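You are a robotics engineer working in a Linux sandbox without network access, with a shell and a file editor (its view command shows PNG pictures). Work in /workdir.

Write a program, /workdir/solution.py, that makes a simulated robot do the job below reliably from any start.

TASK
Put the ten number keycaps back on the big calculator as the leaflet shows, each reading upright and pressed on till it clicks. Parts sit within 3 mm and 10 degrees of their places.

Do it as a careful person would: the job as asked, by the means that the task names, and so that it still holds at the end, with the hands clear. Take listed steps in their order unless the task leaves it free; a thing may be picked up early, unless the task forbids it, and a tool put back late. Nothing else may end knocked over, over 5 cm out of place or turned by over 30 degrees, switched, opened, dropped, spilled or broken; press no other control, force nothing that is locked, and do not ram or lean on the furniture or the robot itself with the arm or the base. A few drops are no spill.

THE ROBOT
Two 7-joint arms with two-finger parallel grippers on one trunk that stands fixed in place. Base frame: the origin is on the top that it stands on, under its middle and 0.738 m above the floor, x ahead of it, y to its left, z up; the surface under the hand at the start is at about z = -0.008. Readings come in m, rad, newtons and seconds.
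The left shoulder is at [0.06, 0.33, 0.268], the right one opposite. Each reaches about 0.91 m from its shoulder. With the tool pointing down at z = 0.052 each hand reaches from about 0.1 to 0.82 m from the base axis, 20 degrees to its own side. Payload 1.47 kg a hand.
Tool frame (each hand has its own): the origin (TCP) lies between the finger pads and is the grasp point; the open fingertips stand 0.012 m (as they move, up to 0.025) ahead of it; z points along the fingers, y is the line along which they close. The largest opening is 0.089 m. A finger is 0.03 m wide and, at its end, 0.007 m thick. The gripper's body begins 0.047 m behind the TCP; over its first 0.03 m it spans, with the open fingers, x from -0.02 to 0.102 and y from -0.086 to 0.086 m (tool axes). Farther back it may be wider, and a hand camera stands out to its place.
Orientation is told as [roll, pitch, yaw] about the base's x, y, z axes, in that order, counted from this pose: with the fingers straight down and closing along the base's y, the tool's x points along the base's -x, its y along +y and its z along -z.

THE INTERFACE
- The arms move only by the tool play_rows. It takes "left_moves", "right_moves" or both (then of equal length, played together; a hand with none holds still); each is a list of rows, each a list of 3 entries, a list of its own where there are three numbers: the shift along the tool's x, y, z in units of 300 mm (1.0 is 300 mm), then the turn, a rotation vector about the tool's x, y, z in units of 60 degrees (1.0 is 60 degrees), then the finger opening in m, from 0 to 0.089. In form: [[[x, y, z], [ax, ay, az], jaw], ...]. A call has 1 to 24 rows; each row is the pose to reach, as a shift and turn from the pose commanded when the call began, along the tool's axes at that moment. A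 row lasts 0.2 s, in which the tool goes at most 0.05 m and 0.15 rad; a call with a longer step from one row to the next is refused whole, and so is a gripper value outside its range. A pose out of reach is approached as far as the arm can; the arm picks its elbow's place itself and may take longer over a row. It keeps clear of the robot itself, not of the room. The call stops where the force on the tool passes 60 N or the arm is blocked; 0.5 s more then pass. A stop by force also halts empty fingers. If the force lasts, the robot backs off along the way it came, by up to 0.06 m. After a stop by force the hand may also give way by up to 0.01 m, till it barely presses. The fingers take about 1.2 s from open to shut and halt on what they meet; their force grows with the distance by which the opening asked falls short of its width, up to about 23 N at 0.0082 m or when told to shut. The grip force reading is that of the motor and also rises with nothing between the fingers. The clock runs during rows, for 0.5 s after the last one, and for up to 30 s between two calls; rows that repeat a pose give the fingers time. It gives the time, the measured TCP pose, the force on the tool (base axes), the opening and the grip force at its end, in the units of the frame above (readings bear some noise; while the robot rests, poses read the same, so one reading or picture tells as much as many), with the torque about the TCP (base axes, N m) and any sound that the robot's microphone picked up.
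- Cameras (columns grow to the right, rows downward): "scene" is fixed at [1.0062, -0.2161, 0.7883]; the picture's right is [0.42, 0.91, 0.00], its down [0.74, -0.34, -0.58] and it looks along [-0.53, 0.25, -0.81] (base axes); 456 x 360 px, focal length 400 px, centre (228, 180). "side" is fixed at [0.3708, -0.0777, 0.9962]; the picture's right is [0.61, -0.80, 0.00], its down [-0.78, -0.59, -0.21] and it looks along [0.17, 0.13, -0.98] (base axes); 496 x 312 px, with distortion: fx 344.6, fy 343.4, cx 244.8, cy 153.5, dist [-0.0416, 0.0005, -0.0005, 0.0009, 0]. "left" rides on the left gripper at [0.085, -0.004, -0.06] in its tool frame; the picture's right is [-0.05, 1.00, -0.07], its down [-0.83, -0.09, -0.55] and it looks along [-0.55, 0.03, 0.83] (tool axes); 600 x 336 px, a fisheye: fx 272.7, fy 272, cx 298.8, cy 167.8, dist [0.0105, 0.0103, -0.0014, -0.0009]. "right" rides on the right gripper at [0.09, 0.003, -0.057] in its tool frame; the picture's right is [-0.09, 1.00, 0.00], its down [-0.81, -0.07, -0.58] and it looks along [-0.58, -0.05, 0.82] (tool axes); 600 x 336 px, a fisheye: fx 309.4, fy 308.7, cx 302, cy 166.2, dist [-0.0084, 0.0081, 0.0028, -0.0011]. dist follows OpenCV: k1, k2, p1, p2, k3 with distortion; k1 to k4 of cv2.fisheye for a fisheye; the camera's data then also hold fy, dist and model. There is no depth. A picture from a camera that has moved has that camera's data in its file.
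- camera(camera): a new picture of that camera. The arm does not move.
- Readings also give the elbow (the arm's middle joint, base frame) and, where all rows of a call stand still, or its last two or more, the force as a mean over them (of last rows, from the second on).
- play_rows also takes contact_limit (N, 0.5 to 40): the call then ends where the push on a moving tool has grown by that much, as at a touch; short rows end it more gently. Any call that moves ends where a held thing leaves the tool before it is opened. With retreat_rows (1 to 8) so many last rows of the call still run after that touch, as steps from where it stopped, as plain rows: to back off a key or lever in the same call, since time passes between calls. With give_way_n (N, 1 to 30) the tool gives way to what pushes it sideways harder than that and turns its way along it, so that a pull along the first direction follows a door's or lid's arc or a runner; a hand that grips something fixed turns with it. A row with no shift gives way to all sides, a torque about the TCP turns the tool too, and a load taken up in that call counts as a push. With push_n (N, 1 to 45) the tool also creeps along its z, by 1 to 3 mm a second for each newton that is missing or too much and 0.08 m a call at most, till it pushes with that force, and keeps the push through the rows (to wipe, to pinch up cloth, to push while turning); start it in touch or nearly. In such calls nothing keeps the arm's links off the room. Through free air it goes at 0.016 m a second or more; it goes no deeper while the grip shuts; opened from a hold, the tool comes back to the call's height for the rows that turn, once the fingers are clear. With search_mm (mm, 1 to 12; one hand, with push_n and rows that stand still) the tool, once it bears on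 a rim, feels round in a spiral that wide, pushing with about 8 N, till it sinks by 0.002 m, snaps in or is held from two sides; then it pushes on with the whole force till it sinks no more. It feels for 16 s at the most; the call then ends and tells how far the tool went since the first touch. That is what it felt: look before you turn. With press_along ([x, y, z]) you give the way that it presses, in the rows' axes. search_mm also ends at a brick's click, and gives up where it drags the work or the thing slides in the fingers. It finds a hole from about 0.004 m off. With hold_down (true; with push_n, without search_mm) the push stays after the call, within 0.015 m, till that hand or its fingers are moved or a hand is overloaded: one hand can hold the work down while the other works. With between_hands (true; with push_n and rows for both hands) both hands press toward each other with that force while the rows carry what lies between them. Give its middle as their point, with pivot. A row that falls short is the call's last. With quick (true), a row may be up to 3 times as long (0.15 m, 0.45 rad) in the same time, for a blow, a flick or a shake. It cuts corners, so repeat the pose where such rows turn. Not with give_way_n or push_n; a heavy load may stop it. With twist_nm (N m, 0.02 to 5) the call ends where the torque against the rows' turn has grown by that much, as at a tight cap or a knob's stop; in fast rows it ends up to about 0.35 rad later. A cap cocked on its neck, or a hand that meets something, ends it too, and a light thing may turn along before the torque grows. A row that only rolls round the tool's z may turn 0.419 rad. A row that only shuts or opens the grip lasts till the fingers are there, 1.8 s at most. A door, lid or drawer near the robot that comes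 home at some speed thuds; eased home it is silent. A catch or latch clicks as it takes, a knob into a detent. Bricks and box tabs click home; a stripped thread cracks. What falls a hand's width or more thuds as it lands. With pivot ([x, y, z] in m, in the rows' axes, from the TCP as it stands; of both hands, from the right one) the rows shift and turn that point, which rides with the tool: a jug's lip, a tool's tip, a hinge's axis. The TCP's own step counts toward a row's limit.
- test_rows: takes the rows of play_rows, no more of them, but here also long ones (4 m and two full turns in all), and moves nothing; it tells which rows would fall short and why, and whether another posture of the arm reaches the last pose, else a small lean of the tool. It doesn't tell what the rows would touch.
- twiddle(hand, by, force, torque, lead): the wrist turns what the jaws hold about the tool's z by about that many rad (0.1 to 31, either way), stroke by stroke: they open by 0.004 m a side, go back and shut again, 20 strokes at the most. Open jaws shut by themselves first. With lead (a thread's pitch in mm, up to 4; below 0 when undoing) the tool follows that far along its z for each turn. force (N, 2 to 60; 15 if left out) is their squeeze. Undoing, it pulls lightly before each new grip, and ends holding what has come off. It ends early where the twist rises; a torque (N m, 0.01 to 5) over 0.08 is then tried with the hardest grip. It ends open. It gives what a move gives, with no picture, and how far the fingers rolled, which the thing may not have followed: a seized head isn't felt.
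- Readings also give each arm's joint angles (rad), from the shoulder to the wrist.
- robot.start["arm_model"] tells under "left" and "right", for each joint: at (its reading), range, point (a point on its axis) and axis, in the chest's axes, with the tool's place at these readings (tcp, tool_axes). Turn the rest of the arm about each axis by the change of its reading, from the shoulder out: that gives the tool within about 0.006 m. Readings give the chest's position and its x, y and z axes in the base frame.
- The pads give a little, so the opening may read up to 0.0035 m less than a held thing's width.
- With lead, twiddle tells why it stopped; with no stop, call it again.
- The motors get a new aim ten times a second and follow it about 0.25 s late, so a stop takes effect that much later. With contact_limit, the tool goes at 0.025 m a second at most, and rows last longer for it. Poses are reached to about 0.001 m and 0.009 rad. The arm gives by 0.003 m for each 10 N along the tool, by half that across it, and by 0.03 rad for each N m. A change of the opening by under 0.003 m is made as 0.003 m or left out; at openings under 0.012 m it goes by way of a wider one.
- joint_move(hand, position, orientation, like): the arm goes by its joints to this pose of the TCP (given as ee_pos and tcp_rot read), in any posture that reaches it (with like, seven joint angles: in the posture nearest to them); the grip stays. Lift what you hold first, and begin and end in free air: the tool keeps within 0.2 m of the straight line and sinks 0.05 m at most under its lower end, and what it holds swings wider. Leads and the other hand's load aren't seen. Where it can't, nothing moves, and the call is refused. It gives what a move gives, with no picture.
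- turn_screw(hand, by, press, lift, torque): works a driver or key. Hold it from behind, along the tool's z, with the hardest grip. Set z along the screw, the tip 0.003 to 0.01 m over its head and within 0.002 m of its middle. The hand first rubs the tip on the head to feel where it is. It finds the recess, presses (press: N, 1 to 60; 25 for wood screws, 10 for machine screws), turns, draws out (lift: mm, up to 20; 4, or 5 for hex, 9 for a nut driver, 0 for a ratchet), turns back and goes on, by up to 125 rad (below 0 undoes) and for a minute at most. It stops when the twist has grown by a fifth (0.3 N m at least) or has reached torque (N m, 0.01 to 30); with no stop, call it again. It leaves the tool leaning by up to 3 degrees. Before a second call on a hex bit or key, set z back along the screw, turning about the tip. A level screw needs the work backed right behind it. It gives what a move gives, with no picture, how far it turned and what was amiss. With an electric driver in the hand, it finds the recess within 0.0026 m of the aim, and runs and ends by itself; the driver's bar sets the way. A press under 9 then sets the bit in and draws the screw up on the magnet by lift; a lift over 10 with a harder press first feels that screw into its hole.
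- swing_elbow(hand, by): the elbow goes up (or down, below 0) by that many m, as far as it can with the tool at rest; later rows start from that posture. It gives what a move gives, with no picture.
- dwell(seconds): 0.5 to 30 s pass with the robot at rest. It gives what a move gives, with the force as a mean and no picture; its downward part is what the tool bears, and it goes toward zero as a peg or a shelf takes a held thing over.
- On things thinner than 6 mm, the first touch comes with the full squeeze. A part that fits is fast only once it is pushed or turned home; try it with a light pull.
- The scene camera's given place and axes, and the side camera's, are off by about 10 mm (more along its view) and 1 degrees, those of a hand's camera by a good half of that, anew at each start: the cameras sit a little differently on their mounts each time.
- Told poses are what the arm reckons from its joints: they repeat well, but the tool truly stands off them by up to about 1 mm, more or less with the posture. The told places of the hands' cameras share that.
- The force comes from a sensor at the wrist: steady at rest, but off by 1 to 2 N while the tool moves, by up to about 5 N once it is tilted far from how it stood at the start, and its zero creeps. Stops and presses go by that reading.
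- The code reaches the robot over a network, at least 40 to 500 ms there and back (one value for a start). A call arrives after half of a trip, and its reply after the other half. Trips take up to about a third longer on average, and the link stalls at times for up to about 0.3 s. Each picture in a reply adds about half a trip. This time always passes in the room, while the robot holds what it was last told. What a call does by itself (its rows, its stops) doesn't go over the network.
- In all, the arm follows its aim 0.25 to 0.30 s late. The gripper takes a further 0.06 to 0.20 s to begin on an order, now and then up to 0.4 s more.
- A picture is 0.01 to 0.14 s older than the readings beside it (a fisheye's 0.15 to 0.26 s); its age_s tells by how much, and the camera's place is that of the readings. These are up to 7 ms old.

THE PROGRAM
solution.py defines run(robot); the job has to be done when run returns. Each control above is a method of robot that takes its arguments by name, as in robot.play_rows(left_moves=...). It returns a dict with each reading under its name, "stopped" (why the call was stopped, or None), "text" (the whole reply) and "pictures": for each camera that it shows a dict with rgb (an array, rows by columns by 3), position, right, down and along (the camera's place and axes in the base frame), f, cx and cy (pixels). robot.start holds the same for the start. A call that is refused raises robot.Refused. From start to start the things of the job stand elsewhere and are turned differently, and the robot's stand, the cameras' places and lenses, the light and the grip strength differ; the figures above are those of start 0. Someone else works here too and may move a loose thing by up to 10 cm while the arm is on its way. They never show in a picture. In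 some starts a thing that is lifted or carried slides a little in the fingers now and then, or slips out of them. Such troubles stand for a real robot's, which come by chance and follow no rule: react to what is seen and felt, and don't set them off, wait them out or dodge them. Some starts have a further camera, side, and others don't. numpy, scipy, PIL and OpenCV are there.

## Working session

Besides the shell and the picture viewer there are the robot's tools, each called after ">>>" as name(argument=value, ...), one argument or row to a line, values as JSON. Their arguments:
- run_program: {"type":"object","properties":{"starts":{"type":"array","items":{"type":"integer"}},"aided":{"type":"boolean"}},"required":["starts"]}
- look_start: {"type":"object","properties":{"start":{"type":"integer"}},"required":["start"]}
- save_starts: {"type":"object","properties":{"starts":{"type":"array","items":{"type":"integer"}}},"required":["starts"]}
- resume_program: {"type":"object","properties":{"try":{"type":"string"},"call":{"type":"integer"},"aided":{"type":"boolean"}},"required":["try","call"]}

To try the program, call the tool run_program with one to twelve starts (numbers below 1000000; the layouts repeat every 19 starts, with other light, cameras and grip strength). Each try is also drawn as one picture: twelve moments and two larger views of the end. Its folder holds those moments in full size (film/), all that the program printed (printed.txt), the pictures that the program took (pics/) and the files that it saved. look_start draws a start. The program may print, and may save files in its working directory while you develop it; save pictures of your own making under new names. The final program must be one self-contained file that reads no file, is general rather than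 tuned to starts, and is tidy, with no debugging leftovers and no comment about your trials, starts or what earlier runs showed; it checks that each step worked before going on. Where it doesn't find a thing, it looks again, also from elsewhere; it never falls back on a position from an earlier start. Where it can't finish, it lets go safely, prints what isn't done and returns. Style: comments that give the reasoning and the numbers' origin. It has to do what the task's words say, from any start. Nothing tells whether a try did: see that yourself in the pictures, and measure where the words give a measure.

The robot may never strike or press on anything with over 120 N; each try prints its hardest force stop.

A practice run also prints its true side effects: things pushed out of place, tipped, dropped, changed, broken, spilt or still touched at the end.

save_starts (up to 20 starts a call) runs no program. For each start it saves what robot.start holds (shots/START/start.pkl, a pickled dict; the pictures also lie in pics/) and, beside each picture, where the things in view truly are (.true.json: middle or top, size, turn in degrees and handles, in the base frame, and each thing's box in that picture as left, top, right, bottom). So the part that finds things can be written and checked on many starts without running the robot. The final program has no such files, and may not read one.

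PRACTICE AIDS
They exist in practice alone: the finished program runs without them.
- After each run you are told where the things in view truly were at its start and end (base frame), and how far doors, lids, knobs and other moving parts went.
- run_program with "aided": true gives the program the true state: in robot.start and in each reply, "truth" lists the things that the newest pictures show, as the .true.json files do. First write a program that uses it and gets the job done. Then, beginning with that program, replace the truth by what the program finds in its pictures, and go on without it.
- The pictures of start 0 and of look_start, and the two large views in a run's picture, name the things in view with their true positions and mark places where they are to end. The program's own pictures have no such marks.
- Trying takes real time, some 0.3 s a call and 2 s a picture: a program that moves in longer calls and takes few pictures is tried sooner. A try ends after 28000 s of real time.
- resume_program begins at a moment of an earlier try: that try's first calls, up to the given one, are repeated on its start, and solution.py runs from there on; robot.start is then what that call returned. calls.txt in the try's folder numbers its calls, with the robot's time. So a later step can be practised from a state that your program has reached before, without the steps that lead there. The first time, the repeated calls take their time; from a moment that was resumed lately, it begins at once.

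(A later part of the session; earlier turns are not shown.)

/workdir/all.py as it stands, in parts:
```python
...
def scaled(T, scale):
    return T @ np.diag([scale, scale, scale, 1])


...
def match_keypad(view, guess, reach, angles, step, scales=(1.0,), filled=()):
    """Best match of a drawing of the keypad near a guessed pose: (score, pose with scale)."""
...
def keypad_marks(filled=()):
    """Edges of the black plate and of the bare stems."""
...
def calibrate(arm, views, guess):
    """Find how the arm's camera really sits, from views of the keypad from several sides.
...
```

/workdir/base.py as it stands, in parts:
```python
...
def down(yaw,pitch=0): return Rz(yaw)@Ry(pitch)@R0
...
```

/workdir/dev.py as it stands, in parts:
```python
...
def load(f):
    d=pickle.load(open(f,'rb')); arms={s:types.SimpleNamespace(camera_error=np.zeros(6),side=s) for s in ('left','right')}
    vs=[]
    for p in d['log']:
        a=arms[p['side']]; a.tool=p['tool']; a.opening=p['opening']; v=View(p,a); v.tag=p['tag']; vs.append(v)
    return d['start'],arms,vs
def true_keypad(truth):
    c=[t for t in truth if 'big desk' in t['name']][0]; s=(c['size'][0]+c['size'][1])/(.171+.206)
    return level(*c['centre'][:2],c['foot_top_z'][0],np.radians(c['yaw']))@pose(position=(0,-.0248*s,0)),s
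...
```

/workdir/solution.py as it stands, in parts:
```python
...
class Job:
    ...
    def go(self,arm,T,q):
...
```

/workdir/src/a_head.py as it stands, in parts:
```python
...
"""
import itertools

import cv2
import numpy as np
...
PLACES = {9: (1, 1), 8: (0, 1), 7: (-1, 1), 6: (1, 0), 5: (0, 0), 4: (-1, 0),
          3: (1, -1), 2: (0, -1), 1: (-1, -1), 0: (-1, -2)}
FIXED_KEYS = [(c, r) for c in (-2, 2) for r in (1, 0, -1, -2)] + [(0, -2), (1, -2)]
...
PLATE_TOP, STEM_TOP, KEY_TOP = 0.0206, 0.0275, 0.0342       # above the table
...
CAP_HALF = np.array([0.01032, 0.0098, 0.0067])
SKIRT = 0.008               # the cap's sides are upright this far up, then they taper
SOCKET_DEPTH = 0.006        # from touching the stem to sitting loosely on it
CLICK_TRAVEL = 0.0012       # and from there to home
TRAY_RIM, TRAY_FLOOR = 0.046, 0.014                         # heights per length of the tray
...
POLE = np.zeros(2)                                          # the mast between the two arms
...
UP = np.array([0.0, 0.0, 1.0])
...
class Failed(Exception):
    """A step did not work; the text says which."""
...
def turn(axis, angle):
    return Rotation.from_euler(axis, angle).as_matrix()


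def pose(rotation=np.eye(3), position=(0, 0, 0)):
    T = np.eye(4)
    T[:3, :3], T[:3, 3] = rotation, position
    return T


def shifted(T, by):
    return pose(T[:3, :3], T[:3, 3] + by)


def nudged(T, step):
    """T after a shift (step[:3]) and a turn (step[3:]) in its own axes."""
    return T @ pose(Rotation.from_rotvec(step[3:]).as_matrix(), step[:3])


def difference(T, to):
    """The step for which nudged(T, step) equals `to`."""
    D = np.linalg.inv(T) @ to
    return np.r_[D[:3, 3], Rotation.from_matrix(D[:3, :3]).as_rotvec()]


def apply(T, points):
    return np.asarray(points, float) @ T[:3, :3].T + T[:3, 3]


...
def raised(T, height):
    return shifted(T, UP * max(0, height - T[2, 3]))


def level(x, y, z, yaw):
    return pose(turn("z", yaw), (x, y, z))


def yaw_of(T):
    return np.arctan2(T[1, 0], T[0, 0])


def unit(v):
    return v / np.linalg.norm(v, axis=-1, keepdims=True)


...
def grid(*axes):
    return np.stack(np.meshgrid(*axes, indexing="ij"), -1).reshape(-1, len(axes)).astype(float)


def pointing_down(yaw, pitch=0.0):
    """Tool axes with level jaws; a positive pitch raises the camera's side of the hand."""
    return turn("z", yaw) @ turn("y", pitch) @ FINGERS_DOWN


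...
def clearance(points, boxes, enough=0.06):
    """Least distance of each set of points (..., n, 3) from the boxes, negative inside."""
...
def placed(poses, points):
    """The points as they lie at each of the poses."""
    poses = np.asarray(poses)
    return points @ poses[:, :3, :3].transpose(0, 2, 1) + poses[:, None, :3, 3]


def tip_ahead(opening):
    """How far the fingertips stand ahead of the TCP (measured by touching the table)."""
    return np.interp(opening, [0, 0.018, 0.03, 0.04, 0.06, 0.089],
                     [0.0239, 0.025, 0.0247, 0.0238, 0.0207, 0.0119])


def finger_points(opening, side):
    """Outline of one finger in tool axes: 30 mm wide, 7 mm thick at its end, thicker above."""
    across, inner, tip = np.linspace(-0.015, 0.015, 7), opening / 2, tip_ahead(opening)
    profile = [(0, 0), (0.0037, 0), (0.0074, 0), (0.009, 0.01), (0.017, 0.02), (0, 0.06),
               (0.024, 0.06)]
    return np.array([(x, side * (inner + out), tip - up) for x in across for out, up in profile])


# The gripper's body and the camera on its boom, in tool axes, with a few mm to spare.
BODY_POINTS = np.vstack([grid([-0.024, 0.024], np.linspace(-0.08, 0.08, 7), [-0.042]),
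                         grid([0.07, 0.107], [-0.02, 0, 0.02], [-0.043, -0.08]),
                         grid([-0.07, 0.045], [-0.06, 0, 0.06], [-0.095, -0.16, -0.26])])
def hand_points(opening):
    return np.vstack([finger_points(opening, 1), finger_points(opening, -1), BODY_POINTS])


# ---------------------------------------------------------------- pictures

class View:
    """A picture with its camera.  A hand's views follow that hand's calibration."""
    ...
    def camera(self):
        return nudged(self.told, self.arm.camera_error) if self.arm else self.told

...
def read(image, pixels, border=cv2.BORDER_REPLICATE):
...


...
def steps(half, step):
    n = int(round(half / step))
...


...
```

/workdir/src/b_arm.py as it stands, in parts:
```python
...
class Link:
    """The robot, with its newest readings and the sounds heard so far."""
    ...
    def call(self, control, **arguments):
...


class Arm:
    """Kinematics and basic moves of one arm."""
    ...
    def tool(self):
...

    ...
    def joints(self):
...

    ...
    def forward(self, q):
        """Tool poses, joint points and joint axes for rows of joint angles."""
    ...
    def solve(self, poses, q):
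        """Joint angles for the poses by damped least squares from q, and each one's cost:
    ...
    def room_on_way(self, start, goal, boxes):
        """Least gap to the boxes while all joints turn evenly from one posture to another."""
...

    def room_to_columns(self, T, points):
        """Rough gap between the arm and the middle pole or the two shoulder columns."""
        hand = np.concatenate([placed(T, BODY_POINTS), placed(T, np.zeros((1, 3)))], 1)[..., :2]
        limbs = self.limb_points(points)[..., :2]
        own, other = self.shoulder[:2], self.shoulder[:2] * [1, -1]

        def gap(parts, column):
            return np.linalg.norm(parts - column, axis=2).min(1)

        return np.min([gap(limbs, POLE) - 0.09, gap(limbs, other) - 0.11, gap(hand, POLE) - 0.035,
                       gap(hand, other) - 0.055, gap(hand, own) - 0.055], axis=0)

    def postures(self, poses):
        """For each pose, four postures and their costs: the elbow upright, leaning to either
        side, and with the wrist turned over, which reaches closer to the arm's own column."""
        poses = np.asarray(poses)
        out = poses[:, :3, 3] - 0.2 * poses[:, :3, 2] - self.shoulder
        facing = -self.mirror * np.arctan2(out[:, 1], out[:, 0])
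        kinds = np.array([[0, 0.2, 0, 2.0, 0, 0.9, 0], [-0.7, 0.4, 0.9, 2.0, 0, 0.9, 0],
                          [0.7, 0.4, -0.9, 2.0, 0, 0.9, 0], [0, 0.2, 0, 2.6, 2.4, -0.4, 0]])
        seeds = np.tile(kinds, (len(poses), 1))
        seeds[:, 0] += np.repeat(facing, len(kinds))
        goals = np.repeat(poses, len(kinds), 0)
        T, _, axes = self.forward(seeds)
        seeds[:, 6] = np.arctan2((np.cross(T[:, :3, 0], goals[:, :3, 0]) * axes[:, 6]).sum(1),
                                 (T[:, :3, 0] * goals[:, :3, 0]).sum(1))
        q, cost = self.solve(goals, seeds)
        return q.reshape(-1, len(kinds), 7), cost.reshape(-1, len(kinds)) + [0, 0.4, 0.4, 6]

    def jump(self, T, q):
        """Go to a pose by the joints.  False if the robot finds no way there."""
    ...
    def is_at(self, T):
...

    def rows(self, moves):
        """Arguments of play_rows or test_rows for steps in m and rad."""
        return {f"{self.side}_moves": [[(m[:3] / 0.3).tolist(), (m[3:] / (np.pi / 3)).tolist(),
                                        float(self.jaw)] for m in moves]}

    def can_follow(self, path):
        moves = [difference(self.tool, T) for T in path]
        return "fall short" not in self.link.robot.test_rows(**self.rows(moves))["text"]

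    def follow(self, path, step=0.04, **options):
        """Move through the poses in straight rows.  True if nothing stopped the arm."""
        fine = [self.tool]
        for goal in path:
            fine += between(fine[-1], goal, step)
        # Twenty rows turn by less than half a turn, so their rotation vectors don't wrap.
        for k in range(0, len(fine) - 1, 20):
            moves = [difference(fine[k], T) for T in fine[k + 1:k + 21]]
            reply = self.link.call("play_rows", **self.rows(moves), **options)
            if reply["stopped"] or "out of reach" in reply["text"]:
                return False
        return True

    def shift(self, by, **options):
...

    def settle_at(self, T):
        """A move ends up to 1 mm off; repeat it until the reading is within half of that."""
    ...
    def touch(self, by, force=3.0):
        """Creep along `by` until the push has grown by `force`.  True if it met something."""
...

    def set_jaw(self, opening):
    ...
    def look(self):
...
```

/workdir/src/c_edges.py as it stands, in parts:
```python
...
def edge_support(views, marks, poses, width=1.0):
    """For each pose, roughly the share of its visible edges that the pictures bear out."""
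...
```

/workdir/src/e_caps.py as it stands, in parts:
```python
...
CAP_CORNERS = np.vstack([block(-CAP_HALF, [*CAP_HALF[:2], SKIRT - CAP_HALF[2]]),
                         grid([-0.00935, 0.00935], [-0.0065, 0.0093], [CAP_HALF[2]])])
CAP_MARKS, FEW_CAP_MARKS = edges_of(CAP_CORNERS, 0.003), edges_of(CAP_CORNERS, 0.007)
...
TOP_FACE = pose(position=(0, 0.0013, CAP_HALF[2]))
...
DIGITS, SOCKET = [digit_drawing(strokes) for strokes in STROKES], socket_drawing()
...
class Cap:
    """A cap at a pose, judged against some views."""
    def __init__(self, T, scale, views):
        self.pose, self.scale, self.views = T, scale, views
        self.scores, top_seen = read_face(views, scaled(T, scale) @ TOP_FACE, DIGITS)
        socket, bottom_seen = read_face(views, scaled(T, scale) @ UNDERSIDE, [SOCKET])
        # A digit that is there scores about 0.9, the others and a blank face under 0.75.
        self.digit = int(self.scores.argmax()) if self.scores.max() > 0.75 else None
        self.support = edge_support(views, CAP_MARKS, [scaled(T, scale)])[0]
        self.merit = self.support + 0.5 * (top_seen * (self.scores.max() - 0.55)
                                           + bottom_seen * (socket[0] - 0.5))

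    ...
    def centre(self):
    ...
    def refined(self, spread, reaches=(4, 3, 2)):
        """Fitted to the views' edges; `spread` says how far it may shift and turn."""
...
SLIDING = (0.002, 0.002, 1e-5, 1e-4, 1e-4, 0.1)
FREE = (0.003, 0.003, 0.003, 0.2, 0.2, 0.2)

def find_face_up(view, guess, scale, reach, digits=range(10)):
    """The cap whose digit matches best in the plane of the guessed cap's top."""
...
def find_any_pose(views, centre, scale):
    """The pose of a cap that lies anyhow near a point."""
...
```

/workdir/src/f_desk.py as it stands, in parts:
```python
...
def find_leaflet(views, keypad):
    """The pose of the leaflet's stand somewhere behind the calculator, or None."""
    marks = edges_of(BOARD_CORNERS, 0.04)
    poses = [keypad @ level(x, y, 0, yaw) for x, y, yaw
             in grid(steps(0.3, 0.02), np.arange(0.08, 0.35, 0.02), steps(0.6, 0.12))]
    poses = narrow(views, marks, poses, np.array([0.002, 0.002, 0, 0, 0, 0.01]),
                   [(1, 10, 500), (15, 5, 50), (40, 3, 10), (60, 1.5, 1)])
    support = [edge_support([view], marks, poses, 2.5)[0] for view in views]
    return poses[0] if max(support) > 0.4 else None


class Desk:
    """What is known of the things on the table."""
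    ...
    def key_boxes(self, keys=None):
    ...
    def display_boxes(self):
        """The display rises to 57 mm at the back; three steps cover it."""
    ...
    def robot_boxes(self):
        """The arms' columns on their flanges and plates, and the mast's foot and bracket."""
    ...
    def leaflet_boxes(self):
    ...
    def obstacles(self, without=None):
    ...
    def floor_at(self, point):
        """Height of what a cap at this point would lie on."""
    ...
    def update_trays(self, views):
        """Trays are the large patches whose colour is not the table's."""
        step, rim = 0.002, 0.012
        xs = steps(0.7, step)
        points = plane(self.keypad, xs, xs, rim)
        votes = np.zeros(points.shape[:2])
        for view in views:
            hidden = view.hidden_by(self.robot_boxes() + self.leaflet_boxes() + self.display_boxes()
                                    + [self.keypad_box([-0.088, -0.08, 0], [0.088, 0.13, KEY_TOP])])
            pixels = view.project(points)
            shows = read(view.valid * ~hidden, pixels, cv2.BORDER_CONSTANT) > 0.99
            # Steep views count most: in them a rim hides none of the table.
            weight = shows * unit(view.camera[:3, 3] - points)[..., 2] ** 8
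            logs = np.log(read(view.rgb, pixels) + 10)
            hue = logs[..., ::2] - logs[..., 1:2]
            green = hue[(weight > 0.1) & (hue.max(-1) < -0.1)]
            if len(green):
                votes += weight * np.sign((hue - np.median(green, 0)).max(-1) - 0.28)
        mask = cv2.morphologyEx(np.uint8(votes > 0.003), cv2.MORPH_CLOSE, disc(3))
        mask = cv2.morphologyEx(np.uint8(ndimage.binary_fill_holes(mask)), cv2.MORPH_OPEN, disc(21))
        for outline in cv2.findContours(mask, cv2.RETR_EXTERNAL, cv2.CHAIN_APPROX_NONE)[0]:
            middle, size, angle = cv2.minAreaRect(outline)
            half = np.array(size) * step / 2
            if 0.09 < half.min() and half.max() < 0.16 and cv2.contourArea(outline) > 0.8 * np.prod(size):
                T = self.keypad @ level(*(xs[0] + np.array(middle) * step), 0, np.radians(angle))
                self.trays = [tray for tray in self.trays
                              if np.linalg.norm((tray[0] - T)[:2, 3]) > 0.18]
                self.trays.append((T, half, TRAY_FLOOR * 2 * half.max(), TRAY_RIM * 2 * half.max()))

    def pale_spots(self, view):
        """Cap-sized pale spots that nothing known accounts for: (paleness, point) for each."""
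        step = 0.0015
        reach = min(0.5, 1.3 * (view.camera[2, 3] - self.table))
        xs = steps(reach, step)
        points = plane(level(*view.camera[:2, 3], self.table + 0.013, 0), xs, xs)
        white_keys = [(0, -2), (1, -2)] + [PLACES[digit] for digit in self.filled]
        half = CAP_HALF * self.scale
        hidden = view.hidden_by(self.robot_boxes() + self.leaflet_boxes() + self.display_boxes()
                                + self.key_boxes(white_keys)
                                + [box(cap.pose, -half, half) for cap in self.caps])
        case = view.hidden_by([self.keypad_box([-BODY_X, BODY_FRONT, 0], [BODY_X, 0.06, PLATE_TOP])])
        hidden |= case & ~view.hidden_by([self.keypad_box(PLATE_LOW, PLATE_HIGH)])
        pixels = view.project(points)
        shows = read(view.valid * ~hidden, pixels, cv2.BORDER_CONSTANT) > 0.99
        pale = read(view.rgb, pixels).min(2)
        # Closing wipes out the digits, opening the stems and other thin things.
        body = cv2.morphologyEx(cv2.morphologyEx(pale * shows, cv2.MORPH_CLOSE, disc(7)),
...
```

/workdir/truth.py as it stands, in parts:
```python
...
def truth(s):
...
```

View /workdir/v/a.png

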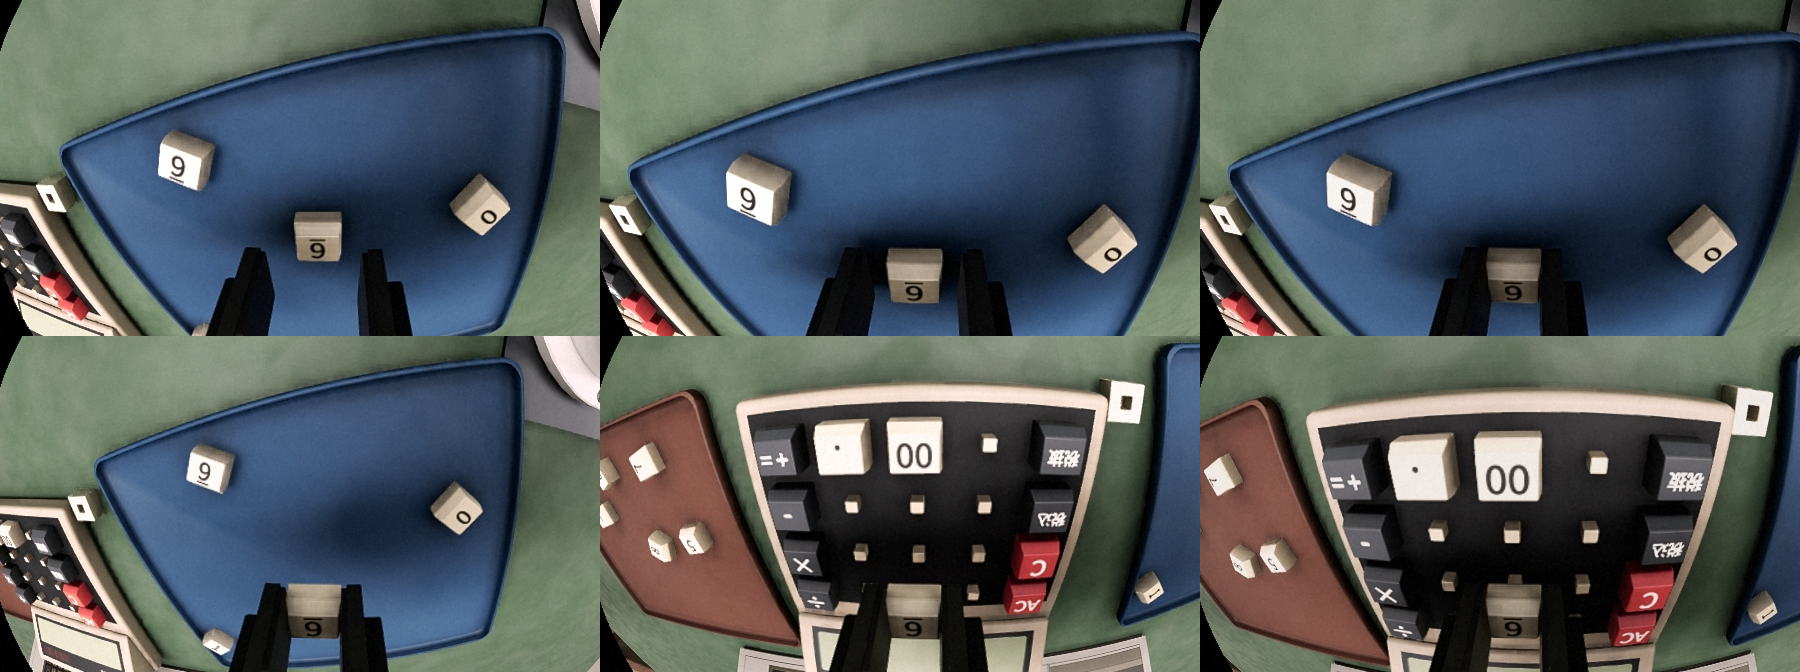

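```bash
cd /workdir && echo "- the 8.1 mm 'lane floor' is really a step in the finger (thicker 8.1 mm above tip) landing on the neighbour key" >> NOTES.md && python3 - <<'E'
s=open('src/a_head.py').read()
a=s.index('def finger_points'); b=s.index("# The gripper's body and")
s=s[:a]+'''def finger_points(opening, side):
    """Outline of one finger in tool axes.  It is 30 mm wide and 7 mm thick at its end, and
    steps out 8 mm above that."""
    across, inner, tip = np.linspace(-0.015, 0.015, 7), opening / 2, tip_ahead(opening)
    profile = [(0, 0), (0.0035, 0), (0.007, 0), (0.012, 0.008), (0.017, 0.02), (0, 0.06),
               (0.024, 0.06)]
    return np.array([(x, side * (inner + out), tip - up) for x in across for out, up in profile])


'''+s[b:]
s=s.replace('import itertools\n','import itertools\nfrom collections import Counter, namedtuple\n')
open('src/a_head.py','w').write(s)

s=open('src/b_arm.py').read()
s=s.replace('''"""For each pose, four postures and their costs: the elbow upright, leaning to either
        side, and with the wrist turned over, which reaches closer to the arm's own column."""''','''"""For each pose the best posture and its cost, with the elbow upright or leaning."""''')
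s=s.replace(''', [0, 0.2, 0, 2.6, 2.4, -0.4, 0]])''','])')
s=s.replace('''        return q.reshape(-1, len(kinds), 7), cost.reshape(-1, len(kinds)) + [0, 0.4, 0.4, 6]
''','''        cost = cost.reshape(-1, len(kinds)) + [0, 0.4, 0.4]
        return q[cost.argmin(1) + np.arange(0, len(q), len(kinds))], cost.min(1)
''')
s=s.replace('''gap(limbs, other) - 0.11, gap(hand, POLE) - 0.035,
                       gap(hand, other) - 0.055, gap(hand, own) - 0.055]''','''gap(limbs, other) - 0.17, gap(hand, POLE) - 0.035,
                       gap(hand, other) - 0.09, gap(hand, own) - 0.055]''')
a=s.index('    def can_follow'); b=s.index('    def follow')
s=s[:a]+s[b:]
open('src/b_arm.py','w').write(s)

s=open('src/f_desk.py').read()
s=s.replace('''    support = [edge_support([view], marks, poses, 2.5)[0] for view in views]
    return poses[0] if max(support) > 0.4 else None
''','''    # One edge alone could be a panel's on the page: both sides and the foot must be seen.
    x, _, z = marks[:, 0].T
    sides = (x < x.min() + 1e-4, x > x.max() - 1e-4, z < 1e-3)
    support = [[edge_support([view], marks[side], poses, 4) for view in views] for side in sides]
    return poses[0] if np.max(support, 1).min() > 0.35 else None
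''')
s=s.replace('''            if 0.09 < half.min() and half.max() < 0.16 and cv2.contourArea(outline) > 0.8 * np.prod(size):
''','''            # A tray that is seen whole is about 0.26 m long and 0.88 times as wide.
            if (0.11 < half.max() < 0.15 and 0.84 < half.min() / half.max() < 0.92
                    and cv2.contourArea(outline) > 0.8 * np.prod(size)):
''')
s=s.replace('''    def pale_spots(self, view):''','''    def pale_spots(self, view, on_keys):''')
s=s.replace('self.key_boxes(white_keys)','self.key_boxes(white_keys if on_keys else None)')
open('src/f_desk.py','w').write(s)
s=open('src/e_caps.py').read()
s=s.replace('''        # A digit that is there scores about 0.9, the others and a blank face under 0.75.
        self.digit = int(self.scores.argmax()) if self.scores.max() > 0.75 else None''','''        # The right digit scores about 0.95, a similar one up to 0.85, any other face 0.8.
        self.digit = int(self.scores.argmax()) if self.scores.max() > 0.83 else None''')
open('src/e_caps.py','w').write(s)
E
cat > src/g_hands.py <<'E'
# ---------------------------------------------------------------- getting about

OPEN = 0.034                # leaves 7 mm to each side of a cap, and the camera a view of it
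TIP = tip_ahead(0.02)
# Hand pitches for looking, the preferred one first.  The camera leans by about 0.58 rad.
FROM_ABOVE, FROM_ASIDE = (0.58, 0.35, 0.85), (0, -0.25, 0.25, 1.0)
CLOSE, HIGH = (0.16, 0.19, 0.23, 0.28), (0.42, 0.47, 0.36, 0.53)


class Hands:
    """Moves the two arms among the things on the desk, one arm at a time."""

    def __init__(self, arms, desk):
        self.arms, self.desk = arms, desk

    def park(self, arm):
        """Out to its own side and higher than anything on the desk."""
        poses = [pose(pointing_down(arm.mirror * yaw), [0.22, arm.mirror * y, 0.38])
                 for y in (0.68, 0.6) for yaw in (2.6, -0.5)]
        for T, q in zip(poses, arm.postures(poses)[0]):
            arm.parked = arm.parked or self.transfer(arm, T, q)

    def travel(self, arm, T, q):
        for other in self.arms:
            if other is not arm:
                self.park(other)
        return self.transfer(arm, T, q)

    def transfer(self, arm, T, q):
        """Straight up, across by the joints and straight down.  A joint move sees nothing of
        the room and may stray from the way foreseen here, so it gets a wide margin."""
        boxes = self.desk.obstacles()
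        for height in (0.13, 0.2, 0.28, 0.38, 0.45):
            ends = [raised(arm.tool, height), raised(T, height)]
            (here, there), _ = arm.solve(ends, [arm.joints, q])
            if arm.room_on_way(here, there, boxes) < 0.035:
                continue
            if not arm.is_at(ends[0]):
                arm.follow(ends[:1])
            if arm.room_on_way(arm.joints, there, boxes) > 0.03 and arm.jump(ends[1], there):
                return arm.is_at(T) or arm.follow([T])
        return False

    def carry(self, arm, goal, q, grasp):
        """Take the held cap to the goal, or as much above it as the way needs.  The way is as
        low as it can be, so that a cap that slips out doesn't fall far."""
        points = np.vstack([hand_points(arm.opening),
                            apply(np.linalg.inv(grasp), CAP_MARKS[:, 0] * self.desk.scale)])
        start = arm.tool
        # Turning all joints evenly leads round the shoulder and keeps the wrist in its range.
        way = arm.forward(np.linspace(arm.joints, q, 61))[0]
        way[:, :3, 3] += np.linspace(start[:3, 3] - way[0, :3, 3], goal[:3, 3] - way[-1, :3, 3], 61)
        way[0], way[-1] = start, goal
        boxes = self.desk.obstacles()
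        for height in np.arange(max(start[2, 3], goal[2, 3]), 0.36, 0.004):
            way[:, 2, 3] = height
            room = clearance(placed(way, points), boxes, 0.01)
            if room.min() > 0.005:
                return arm.follow(way[::6], step=0.025) and self.holds_cap(arm)
        return False

    def holds_cap(self, arm):
        # A cap is 20 mm across, 18 at its top; the pads may read up to 3.5 mm less.
        return 0.014 < arm.opening / self.desk.scale < 0.023

    def view(self, point, pitches, distances, seen=(), arms=None):
        """A picture of the point from a side not yet seen, or None if no hand gets there."""
        boxes, options = self.desk.obstacles(), []
        choices = grid(np.arange(12) * np.pi / 6, range(len(pitches)), range(len(distances)))
        for arm in arms or self.arms:
            poses = np.array([pose(pointing_down(yaw, pitches[int(p)]), point)
                              @ pose(position=-apply(arm.mount, [0, 0, distances[int(d)]]))
                              for yaw, p, d in choices])
            rays = (poses @ arm.mount)[:, :3, 3] - point
            q, cost = arm.postures(poses)
            cost += choices[:, 1:] @ [1.5, 1] + arm.parked + 0.1 * np.abs(q - arm.joints).max(1)
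            for view in seen:
                cost += 6 * np.exp(5 * (unit(rays) @ unit(view.camera[:3, 3] - point) - 1))
            if self.desk.leaflet is not None:
                sight = point + np.linspace(0.15, 1, 24)[:, None] * rays[:, None]
                cost[clearance(sight, boxes, 0.01) < 0.005] += 8
            cost[self.room_from_above(poses, arm.opening, boxes) < 0.015] = np.inf
            options += [(cost[i] + 2 * rank, arm, poses[i], q[i])
                        for rank, i in enumerate(np.argsort(cost)[:16:4])]
        for cost, arm, T, q in sorted(options, key=lambda option: option[0]):
            if np.isfinite(cost) and self.travel(arm, T, q):
                return arm.look()
        return None

    @staticmethod
    def room_from_above(poses, opening, boxes):
        """The hand's least gap at each pose and on the way straight down to it."""
        points = placed(poses, hand_points(opening))
        return np.min([clearance(points + UP * up, boxes, 0.02) for up in (0, 0.03, 0.06)], axis=0)


E
cat > src/h_plan.py <<'E'
# ---------------------------------------------------------------- choosing a grasp

# `grasp` is the tool's pose in the cap's axes and `goal` its pose when it lets go.  `kind`
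# names similar plans, so that those that went wrong are not chosen again at once.
Plan = namedtuple("Plan", "cost kind arm grasp opening q_pick goal q_goal to_stem")

# The fingers must reach the cap's upright skirt, 5.4 mm under its top, or it creeps out.  If
# they reach over 10.8 mm down, their steps land on the neighbouring keys.
GRASP_DEPTH = 0.0086
HOVER = np.array([0, 0, -0.04, 0, 0, 0])
CAP_INSIDE = grid(*[np.linspace(-0.93, 0.93, 9) * half for half in CAP_HALF])


def grasp_of(side, pitch, slide, reach):
    """Closing across the cap's y (even sides) or x, leaning by the pitch, with the fingers
    slid along their width and their tips `reach` past the cap's middle."""
    return pose(pointing_down(side * np.pi / 2, pitch)) @ pose(position=(slide, 0, reach - TIP))


def tightness(room):
    """The cost of a gap; things are located to about a millimetre."""
    return np.where(room < -0.0005, np.inf, 6 * np.exp(-np.maximum(room, -0.001) / 0.0012))


def rate_grasps(desk, cap, grasps):
    """For each grasp the cost of its hold and of the room it has, and the opening to use."""
    inside = placed(np.linalg.inv(grasps), CAP_INSIDE * desk.scale)
    covered = (np.abs(inside[..., 0]) < 0.014) & (inside[..., 2] < TIP)
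    skirt = covered[:, CAP_INSIDE[:, 2] < SKIRT - CAP_HALF[2]].mean(1)
    hold = np.where(covered.mean(1) < 0.2, np.inf, 7 * np.exp(-skirt / 0.12))
    boxes, poses = desk.obstacles(without=cap), cap.pose @ grasps

    def room(opening, backs):
        fingers = np.vstack([finger_points(opening, side) - [0, 0, back]
                             for side in (1, -1) for back in backs])
        return clearance(placed(poses, fingers[fingers[:, 2] > -0.02]), boxes, 0.008)

    width = 2 * CAP_HALF[0] * desk.scale
    openings = np.array([OPEN, width + 0.007, width + 0.003])
    shut = room(width, [0])
    costs = np.array([tightness(np.minimum(shut, room(opening, [0, 0.007, 0.016]))) + extra
                      for opening, extra in zip(openings, (0, 0.3, 2.5))])
    return hold + costs.min(0), openings[costs.argmin(0)]


def rate_poses(desk, arm, poses):
    """Postures for hovering over these tool poses, and the cost of that and of going down."""
    hovers = np.array([nudged(T, HOVER) for T in poses])
    q, cost = arm.postures(hovers)
    cost = np.maximum(cost, arm.solve(poses, q)[1])
    body = np.concatenate([placed(poses, BODY_POINTS)]
                          + [placed(hovers, BODY_POINTS) + UP * up for up in (0, 0.04)], 1)
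    return q, cost + tightness(clearance(body, desk.obstacles(), 0.03) / 4 - 0.001)


def plans_to_stem(desk, arms, cap):
    """Ways to take an upright cap straight to its stem."""
    reach = GRASP_DEPTH - CAP_HALF[2]
    choices = grid(range(4), steps(0.006, 0.003))
    grasps = np.array([grasp_of(side, 0, slide, reach) for side, slide in choices])
    costs, openings = rate_grasps(desk, cap, grasps)
    goals = desk.seat(cap.digit) @ grasps
    column, row = PLACES[cap.digit]
    for arm in arms:
        q_pick, pick_costs = rate_poses(desk, arm, cap.pose @ grasps)
        q_goal, goal_costs = rate_poses(desk, arm, goals)
        for i, (side, slide) in enumerate(choices):
            # The fingers had better go down beside other caps than beside working keys.
            beside = [(column + k, row) if side % 2 else (column, row + k) for k in (1, -1)]
            cost = (costs[i] + pick_costs[i] + goal_costs[i] + (slide / 0.005) ** 2
                    + 0.8 * any(key in FIXED_KEYS for key in beside)
                    + 0.2 * np.abs(q_goal[i] - q_pick[i]).max())
            yield Plan(cost, (arm.side, side), arm, grasps[i], openings[i], q_pick[i], goals[i],
                       q_goal[i], True)


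def free_spot(desk, arms, cap):
    """A point nearby with flat floor all round it, in easy reach and far from tall things."""
    points = cap.centre + grid(steps(0.3, 0.012), steps(0.3, 0.012), [0])
    points[:, 2] = [desk.floor_at(point) for point in points]
    ring = np.array([(r * np.cos(a), r * np.sin(a), 0.002) for r, a
                     in grid(np.arange(0.002, 0.04, 0.004), np.arange(10) * np.pi / 5)])
    cost = 10 * np.linalg.norm(points - cap.centre, axis=1)
    cost += 20 * (clearance(points[:, None] + ring, desk.obstacles(without=cap), 0.001) < 0)
    cost += 20 * (points[:, 2] > desk.table + 0.01)
    tall = desk.robot_boxes() + desk.leaflet_boxes()
    cost -= 30 * clearance(points[:, None] + UP * 0.06, tall, 0.13)
    out = np.array([np.linalg.norm((points - arm.shoulder)[:, :2], axis=1) for arm in arms])
    cost += 40 * np.maximum(0, np.abs(out.min(0) - 0.43) - 0.2)
    # Bare table is only sure to be there close to the things that stand on it.
    from_things = np.minimum(np.linalg.norm(points - cap.centre, axis=1),
                             np.linalg.norm(points - desk.keypad[:3, 3], axis=1) - 0.12)
    cost += (points[:, 2] == desk.table) * np.where(from_things < 0.07, 1, 20)
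    return points[cost.argmin()]


def plans_to_floor(desk, arms, cap):
    """Ways to lay a cap down in the open, face up or at least nearer to it.  The hand leans
    one way to take it and another way to lay it down, which turns it by the difference."""
    notch = np.pi / 12
    choices = grid(range(4), np.arange(-11, 13), steps(0.016, 0.004),
                   [-0.005, -0.0025, 0, 0.002, 0.004, 0.007])
    grasps = np.array([grasp_of(side, notch * lean, *shift) for side, lean, *shift in choices])
    from_above = (cap.pose @ grasps)[:, 2, 2] < -0.45
    choices, grasps = choices[from_above], grasps[from_above]
    costs, openings = rate_grasps(desk, cap, grasps)
    costs += 30 * np.abs(choices[:, 2])
    corners = placed(np.linalg.inv(grasps), CAP_CORNERS * desk.scale)
    fingers = finger_points(0.02, 1)

    # For each tilt that the cap may end with, in notches, the cost of the work that is left.
    left_to_do = {0: 4, 1: 5, -1: 5, 6: 11, -6: 11, 12: 18, -12: 18}
    best = {}
    for lean in range(-4, 5):
        up = pointing_down(0, notch * lean)[2]
        # A finger's corner may reach the floor first; the cap then drops the rest.
        drop = np.maximum(0, (corners @ up).min(1) - (fingers @ up).min())
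        for i in np.flatnonzero(np.isfinite(costs) & (drop < 0.005)):
            cost = costs[i] + 500 * drop[i] + left_to_do.get(lean - choices[i, 1], np.inf)
            key = (*choices[i, :2], lean)
            if cost < best.get(key, (np.inf,))[0]:
                best[key] = (cost, i, lean, (corners[i] @ up).min() - drop[i])
    if not best:
        return
    spot, yaws = free_spot(desk, arms, cap), np.arange(12) * np.pi / 6
    for arm in arms:
        layings = {lean: rate_poses(desk, arm, [level(*spot + UP * 0.012, yaw)
                                                @ grasp_of(0, notch * lean, 0, 0) for yaw in yaws])
                   for lean in range(-4, 5)}
        picks = rate_poses(desk, arm, [cap.pose @ grasps[entry[1]] for entry in best.values()])
        for (cost, i, lean, lowest), q_pick, pick_cost in zip(best.values(), *picks):
            q_goal, goal_costs = layings[lean]
            goal_costs = goal_costs + 0.4 * np.abs(q_goal - q_pick).max(1)
            k = goal_costs.argmin()
            R = pointing_down(yaws[k], notch * lean)
            goal = pose(R, spot - np.r_[(R @ corners[i].mean(0))[:2], lowest])
            leaning = 2 + (cap.pose @ grasps[i])[2, 2] + R[2, 2]
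            yield Plan(cost + pick_cost + goal_costs[k] + 2 * leaning,
                       (arm.side, *choices[i, :2]), arm, grasps[i], openings[i], q_pick, goal,
                       q_goal[k], False)


def choose_plan(desk, arms, cap, failures):
    def price(plan):
        return plan.cost + 3 * failures[plan.kind] + 0.7 * failures[plan.arm.side, plan.to_stem]

    plans = []
    if cap.is_upright and cap.digit is not None:
        plans += plans_to_stem(desk, arms, cap)
    if min(map(price, plans), default=np.inf) > 4.5:
        plans += plans_to_floor(desk, arms, cap)
    return min((plan for plan in plans if np.isfinite(plan.cost)), key=price, default=None)


E
cat > src/i_job.py <<'E'
# ---------------------------------------------------------------- the job

class Job:
    def __init__(self, robot):
        self.link = Link(robot)
        self.arms = [Arm(self.link, side) for side in ("left", "right")]
        self.desk = Desk(self.arms)
        self.hands = Hands(self.arms, self.desk)

    # ------------------------------------------------------------ finding things

    def map_desk(self):
        """Find the calculator and the leaflet from a safe height, then calibrate the cameras.
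        Returns the views from high up."""
        desk = self.desk
        for arm in self.arms:
            arm.jaw = OPEN
            arm.follow([raised(arm.tool, 0.38)])
        first_views = [View(picture) for picture in self.link.robot.start["pictures"].values()]
        matches = [match_keypad(view, level(0.42, 0, desk.table, 0), 0.45, steps(np.pi, 0.1), 0.004)
                   for view in first_views]
        views = [self.find_keypad([T[:3, 3] for _, T in sorted(matches, key=lambda m: -m[0])])]
        for x in (0, -0.2, 0.2, -0.1, 0.1):
            view = self.hands.view(apply(desk.keypad, [x, 0.15, 0]), FROM_ABOVE, (0.53, 0.47))
            views += [view] if view else []
            desk.leaflet = find_leaflet(first_views + views, desk.keypad)
            if desk.leaflet is not None:
                break
        else:
            raise Failed("the leaflet was not found, so the hands can't go down safely")
        scales = [self.calibrate_camera(arm, views) for arm in self.arms]
        desk.scale = np.mean(scales)
        better = find_leaflet(views, desk.keypad)
        desk.leaflet = desk.leaflet if better is None else better
        return views

    def find_keypad(self, points):
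        """Look down on the likely points, then all over the table.  Returns the view."""
        desk = self.desk
        for point in [*points, *grid([0.3, 0.55], [0, 0.3, -0.3], [desk.table])]:
            for _ in range(2):
                view = self.hands.view(point, FROM_ABOVE, (0.46, 0.5))
                if not view:
                    break
                _, T = match_keypad(view, level(*point, 0), 0.25, steps(np.pi, 0.1), 0.004,
                                    filled=desk.filled)
                score, T = match_keypad(view, T, 0.015, steps(0.06, 0.02), 0.003,
                                        1 + steps(0.09, 0.03), desk.filled)
                point = T[:3, 3]
                # The keypad scores about 0.8 from above, other things up to 0.45.
                if score > 0.58:
                    desk.keypad = level(*point, yaw_of(T))
                    return view
        raise Failed("the calculator was not found")

    def calibrate_camera(self, arm, high_views):
        """Views that differ in side, distance and aim tell the camera's error from the
        keypad's pose.  Returns the keypad's scale."""
        desk, views = self.desk, []
        shots = [(FROM_ABOVE, 0.4, 0, 0.04), (FROM_ABOVE, 0.22, 0, -0.02),
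                 (FROM_ASIDE, 0.18, 0.03, -0.02), (FROM_ASIDE, 0.18, -0.03, -0.02),
                 (FROM_ASIDE, 0.18, 0, -0.02), (FROM_ASIDE, 0.3, 0, -0.02)]
        for _ in range(2):
            for pitches, distance, x, y in shots:
                seen = views[-2:] if pitches is FROM_ASIDE else []
                view = self.hands.view(apply(desk.keypad, [x, y, KEY_TOP]), pitches,
                                       (distance, distance + 0.04), seen, [arm])
                views += [view] if view else []
            if len(views) > 3:
                keypad, scale, share = calibrate(arm, views, desk.keypad)
                if share > 0.6:
                    desk.keypad, desk.scale, desk.table = keypad, scale, keypad[2, 3]
                    high_views.append(views[0])
                    return scale
            views = []
            self.find_keypad([desk.keypad[:3, 3]])
        raise Failed(f"the {arm.side} camera could not be calibrated on the keypad")

    def track_keypad(self, view, reaches=(6, 4, 2, 2)):
        """Fit the keypad to one view.  Seen from the hand that is about to work on it, this
        also cancels that arm's own error.  False if it isn't where it was."""
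        desk = self.desk
        step, share = fit_edges([view], keypad_marks(desk.filled),
                                lambda x: scaled(desk.keypad @ level(*x), desk.scale), np.zeros(4),
                                [0.004, 0.004, 0.001, 0.05], reaches,
                                desk.key_boxes() + desk.display_boxes())
        if share > 0.6:
            desk.keypad = desk.keypad @ level(*step)
        return share > 0.6

    def refind_keypad(self):
        desk = self.desk
        self.track_keypad(self.find_keypad([desk.keypad[:3, 3]]))
        view = self.hands.view(desk.keypad[:3, 3], FROM_ABOVE, (0.25, 0.3))
        if not view or not self.track_keypad(view):
            raise Failed("the calculator has moved and was not found again")
        return view

    def take_stock(self, near=(), views=()):
        """Look round, first near the given points, until all ten caps are accounted for."""
        desk, views, visited = self.desk, list(views), []
        around = [(-0.27, 0), (0.27, 0), (0, 0), (-0.3, -0.2), (0.3, -0.2), (0, -0.2),
                  (-0.45, 0.15), (0.45, 0.15)]
        for place in [*near, *(apply(desk.keypad, [x, y, 0]) for x, y in around)]:
            if len(desk.caps) + len(desk.filled) >= len(PLACES):
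                return
            view = self.hands.view(place, FROM_ABOVE, HIGH)
            if not view:
                continue
            views.append(view)
            desk.update_trays(views)
            misses = 0
            while len(desk.caps) + len(desk.filled) < len(PLACES) and misses < 3:
                spots = [(paleness, point) for paleness, point in desk.pale_spots(view, False)
                         if np.linalg.norm(point - place) < 0.28 and paleness > 45
                         and all(np.linalg.norm(point - old) > 0.007 for old in visited)]
                if not spots:
                    break
                visited.append(max(spots, key=lambda spot: spot[0])[1])
                misses += not self.inspect(visited[-1])

    def inspect(self, point):
        """Look closely at what lies near the point, and note it if it is a cap."""
        desk = self.desk
        views = [self.hands.view(point, FROM_ABOVE, CLOSE)]
        spots = [spot for _, spot in desk.pale_spots(views[0], False)] if views[0] else []
        spots = [spot for spot in spots if np.linalg.norm(spot - point) < 0.03]
        if not spots:
            return None
        point = min(spots, key=lambda spot: np.linalg.norm(spot - point))
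        flat = level(*point[:2], desk.floor_at(point) + CAP_HALF[2] * desk.scale, 0)
        cap = find_face_up(views[0], flat, desk.scale, 0.01)

        def look_from_aside():
            view = self.hands.view(point, FROM_ASIDE, CLOSE, views)
            views.extend([view] if view else [])

        # The second view tells where along the first one's line of sight the cap is.
        look_from_aside()
        ray = unit(views[0].camera[:3, 3] - cap.centre)
        poses = [shifted(cap.pose, ray * up) for up in np.arange(-0.006, 0.018, 0.001)]
        support = edge_support(views, CAP_MARKS, scaled(np.array(poses), desk.scale))
        cap = Cap(poses[support.argmax()], desk.scale, views).refined(FREE)
        if not (cap.is_upright and cap.scores.max() > 0.88 and cap.support > 0.5):
            look_from_aside()
            look_from_aside()
            cap = max(Cap(cap.pose, desk.scale, views).refined(FREE),
                      find_any_pose(views, point, desk.scale), key=lambda cap: cap.merit)
        # True fits have a support of about 0.65.
        if cap.support < 0.42 or (cap.is_upright and cap.digit is None):
            return None
        if cap.is_upright:
            cap.pose = level(*cap.centre, yaw_of(cap.pose))
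        desk.caps = [old for old in desk.caps if np.linalg.norm(old.centre - cap.centre) > 0.012
                     and (old.digit is None or old.digit != cap.digit)] + [cap]
        return cap

    def forget(self, cap):
        self.desk.caps = [other for other in self.desk.caps if other is not cap]

    # ------------------------------------------------------------ handling a cap

    def pick(self, cap, plan):
        """Check from right above that the cap is still there, and close the fingers on it."""
        desk, arm = self.desk, plan.arm
        view = arm.look()
        seen = Cap(cap.pose, desk.scale, [view]).refined(SLIDING if cap.is_upright else SHIFTING)
        moved = difference(cap.pose, seen.pose)
        if seen.support < 0.33 or np.linalg.norm(moved[:3]) > 0.003 or abs(moved[5]) > 0.1:
            return False
        grip = seen.pose @ plan.grasp
        ahead = grip[:3, 2]
        arm.jaw = plan.opening
        depth = TIP - apply(np.linalg.inv(plan.grasp), CAP_CORNERS * desk.scale)[:, 2].min()
        if not arm.settle_at(shifted(grip, -ahead * (depth + 0.003))):
            return False
        # Where there is room, the floor beside the cap tells its height better than pictures.
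        tips_up = (grip[:3, 3] + TIP * ahead)[2] - (cap.centre[2] - CAP_HALF[2] * desk.scale)
        on_floor = abs(grip[2, 3] - TIP - tips_up - desk.floor_at(cap.centre)) < 0.002
        low = shifted(grip, UP * (desk.floor_at(cap.centre) + 0.002 + TIP - grip[2, 3]))
        room = clearance(apply(low, hand_points(plan.opening)), desk.obstacles(without=cap))
        if plan.to_stem and on_floor and room > 0.001:
            if not arm.touch(ahead * (depth + tips_up + 0.007)):
                return False
            if abs(arm.tool[2, 3] + tips_up - grip[2, 3]) > 0.003:
                return False
            grip[2, 3] = arm.tool[2, 3] + tips_up
        if not arm.follow([grip], step=0.003, contact_limit=8 if arm.tool[2, 3] < grip[2, 3] else 4):
            if np.linalg.norm((arm.tool - grip)[:3, 3]) > 0.002:
                return False
        arm.set_jaw(0)
        return self.hands.holds_cap(arm)

    def let_go(self, arm, opening):
        """Open just as far as there is room, and back off along the fingers."""
        arm.set_jaw(opening)
        arm.follow([nudged(arm.tool, HOVER)], step=0.015)
        arm.jaw = OPEN

    def lay_down(self, arm, goal, q, grasp, opening=OPEN):
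        if not self.hands.carry(arm, shifted(goal, UP * 0.006), q, grasp):
            return False
        arm.follow([shifted(goal, UP * 0.004)], contact_limit=4)
        arm.touch(-UP * 0.008)
        self.let_go(arm, opening)
        return True

    def put_on_stem(self, digit, plan):
        """Slide the held cap onto its stem and let go.  False if it is not on."""
        desk, arm = self.desk, plan.arm
        if not self.hands.carry(arm, shifted(plan.goal, UP * 0.02), plan.q_goal, plan.grasp):
            return False
        view = arm.look()
        if not self.track_keypad(view):
            self.keypad_lost = True
            return False
        # The pads centre and square the cap; along them only the picture tells where it is.
        held = arm.tool @ np.linalg.inv(plan.grasp)
        score, at = match_face(view, scaled(held, desk.scale) @ TOP_FACE, [DIGITS[digit]], 0.006)[0]
        slid = (held[:3, :2] @ at) @ arm.tool[:3, 0]
        if score < 0.7:
            return False
        seat = nudged(desk.seat(digit) @ plan.grasp, np.r_[-slid, np.zeros(5)])
        on_stem = CLICK_TRAVEL + SOCKET_DEPTH
        # The socket's mouth catches the stem from 2 mm off; beyond that, try to either side.
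        for aside in (0, 0.003, -0.003):
            above = shifted(seat, aside * seat[:3, 0] + UP * (on_stem + 0.004))
            if not arm.settle_at(above) or not self.hands.holds_cap(arm):
                return False
            # It stops 1.5 mm short of the loose seat: the fingers stay high between the keys.
            arm.touch(UP * (seat[2, 3] + CLICK_TRAVEL + 0.0015 - arm.tool[2, 3]), 8)
            if not self.hands.holds_cap(arm):
                return False
            if arm.tool[2, 3] - seat[2, 3] < on_stem - 0.0025:
                arm.set_jaw(arm.opening + 0.0025)
                return arm.shift(UP * 0.015, step=0.006)
        arm.shift(UP * 0.015)
        return False

    def press(self, arm, digit):
        """With the hand over a cap on its stem, push it home with the shut fingertips."""
        desk = self.desk
        arm.set_jaw(0)
        top = apply(desk.seat(digit), UP * (CAP_HALF[2] * desk.scale + tip_ahead(0)))
        sounds = len(self.link.heard)
        arm.settle_at(pose(arm.tool[:3, :3], top + UP * 0.009))
        # Any higher and the cap is not in its socket; any lower and it is gone.
        if arm.touch(-UP * 0.012) and arm.tool[2, 3] - top[2] < 0.0055:
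            for _ in range(12):
                force = arm.force
                # A push fit takes up to 42 N; the robot stops itself at 60.
                if "snap" in str(self.link.heard[sounds:]) or force[2] > 47:
                    break
                # Each step adds about 7 N.  The arm also bends sideways under load, which
                # jams the cap, so the aim gives way to that force by 0.3 mm a newton.
                step = arm.tool[:3, :3].T @ np.r_[0.0003 * force[:2], -0.003]
                self.link.call("play_rows", **arm.rows([np.r_[step, 0, 0, 0]] * 3))
        arm.shift(UP * 0.05, step=0.01)
        arm.jaw = OPEN
        return "snap" in str(self.link.heard[sounds:])

    def press_from_afar(self, digit):
        desk = self.desk
        poses = [shifted(desk.seat(digit) @ grasp_of(side, 0, 0, 0), UP * 0.01) for side in range(4)]
        options = [(cost, arm, T, q) for arm in self.arms
                   for T, q, cost in zip(poses, *rate_poses(desk, arm, poses))]
        _, arm, T, q = min(options, key=lambda option: option[0])
        return (self.hands.travel(arm, nudged(T, HOVER), q) and self.track_keypad(arm.look())
                and self.press(arm, digit))

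    def sits_on_stem(self, cap, digit):
        off = np.abs(difference(self.desk.seat(digit), cap.pose))
        return cap.digit == digit and (off < [0.002, 0.002, 0.005, 0.15, 0.15, 0.15]).all()

    def fit(self, digit):
        """Get one cap clicked on, whatever happens to it on the way.  True if it is."""
        desk, failures, last_seen = self.desk, Counter(), []
        for _ in range(12):
            if self.keypad_lost:
                self.refind_keypad()
                self.keypad_lost = False
            self.take_stock(last_seen)
            # A cap whose digit is hidden has to be turned over to be read.
            caps = [cap for cap in desk.caps if cap.digit in (digit, None)]
            if not caps:
                return False
            cap = max(caps, key=lambda cap: cap.scores[digit])
            last_seen = [cap.centre]
            if self.sits_on_stem(cap, digit):
                self.forget(cap)
                if self.press_from_afar(digit):
                    return True
                continue
            plan = choose_plan(desk, self.arms, cap, failures)
            if plan is None:
                self.forget(cap)
                continue
            arm = plan.arm
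            failures.update([plan.kind, (arm.side, plan.to_stem)])
            if not self.hands.travel(arm, nudged(cap.pose @ plan.grasp, HOVER), plan.q_pick):
                continue
            picked = self.pick(cap, plan)
            self.forget(cap)
            origin = arm.tool, arm.joints
            if not picked:
                self.let_go(arm, plan.opening)
                continue
            if plan.to_stem:
                if self.put_on_stem(digit, plan) and self.press(arm, digit):
                    return True
            else:
                self.lay_down(arm, plan.goal, plan.q_goal, plan.grasp)
            if arm.jaw == 0 and self.hands.holds_cap(arm):
                self.lay_down(arm, *origin, plan.grasp, plan.opening)
            last_seen = [apply(arm.tool, [0, 0, TIP]) * [1, 1, 0]]
            if arm.jaw == 0:
                self.let_go(arm, OPEN)
        return False

    def do(self):
        self.keypad_lost = False
        self.take_stock(views=self.map_desk())
        for digit in PLACES:
            if self.fit(digit):
                self.desk.filled.append(digit)
            else:
                print(f"Not done: the {digit} is not on.")


def run(robot):
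    job = Job(robot)
    try:
        job.do()
    except Failed as error:
        print(f"Not done: {error}.")
    for arm in job.arms:
        job.hands.park(arm)
E
cat > src/z_log.py <<'E'


# ======== development logging (not part of the final program)
import pickle, time, functools, traceback
np.set_printoptions(precision=3, suppress=True, linewidth=200)
_DIG = [4, 9, 1, 6, 0, 7, 2, 5, 8, 3]
_L = dict(views=[], lines=[], depth=0, calls=0, job=None, truth=None, events=[])
def _say(*a):
    j = _L['job']
    _L['lines'].append(f"[{_L['calls']:4d} {j.link.readings['time_s']:6.0f}s v{len(_L['views']):3d}] " + '  ' * _L['depth'] + ' '.join(map(str, a)))
def _f(x):
    if isinstance(x, Cap): return f"Cap({x.digit} {x.scores.max():.2f} sup{x.support:.2f} at{(x.centre*1000).round(1)} tilt{np.degrees(np.arccos(np.clip(x.pose[2,2],-1,1))):.0f} yaw{np.degrees(yaw_of(x.pose)):.0f})"
    if isinstance(x, Plan): return f"Plan({x.cost:.1f} {x.kind[0]} {[int(k) for k in x.kind[1:]]} stem={x.to_stem} open{x.opening*1000:.0f} in-tool{(np.linalg.inv(x.grasp)[:3,3]*1000).round(1)} goal{(x.goal[:3,3]*1000).round()} lean{np.degrees(np.arcsin(x.goal[2,0])):.0f} q7 {x.q_pick[6]:.1f}>{x.q_goal[6]:.1f})"
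    if isinstance(x, Arm): return x.side
    if isinstance(x, View): return 'view'
    if isinstance(x, np.ndarray) and x.shape == (4, 4): return f"T{(x[:3,3]*1000).round(1)}y{np.degrees(yaw_of(x)):.1f}"
    if isinstance(x, (list, tuple)): return '(' + ','.join(map(_f, x[:4])) + ')'
    if isinstance(x, (float, np.floating)): return f"{x:.4f}"
    if isinstance(x, (np.ndarray,)): return str(x.round(4)) if x.size < 8 else 'arr'
    if isinstance(x, (int, bool, np.bool_, str, type(None))): return str(x)
    return ''
def _wrap(owner, name, args=True, extra=None):
    f = owner[name] if isinstance(owner, dict) else getattr(owner, name)
    @functools.wraps(f)
    def g(*a, **k):
        _L['depth'] += 1; t = time.time()
        try: r = f(*a, **k)
        finally: _L['depth'] -= 1
        _say(name, ' '.join(map(_f, a)) if args else '', '->', _f(r), extra(a, r) if extra else '')
        _L['events'].append((name, r if isinstance(r, (bool, np.bool_)) else r is not None))
        return r
    if isinstance(owner, dict): owner[name] = g
    else: setattr(owner, name, g)
def _state(arm): return f"{_f(arm.tool)} F{arm.force.round(1)} w{arm.opening*1000:.1f}"
def _near_truth(p):
    c = [t for t in _L['truth'] or [] if 'number' in t['name']]
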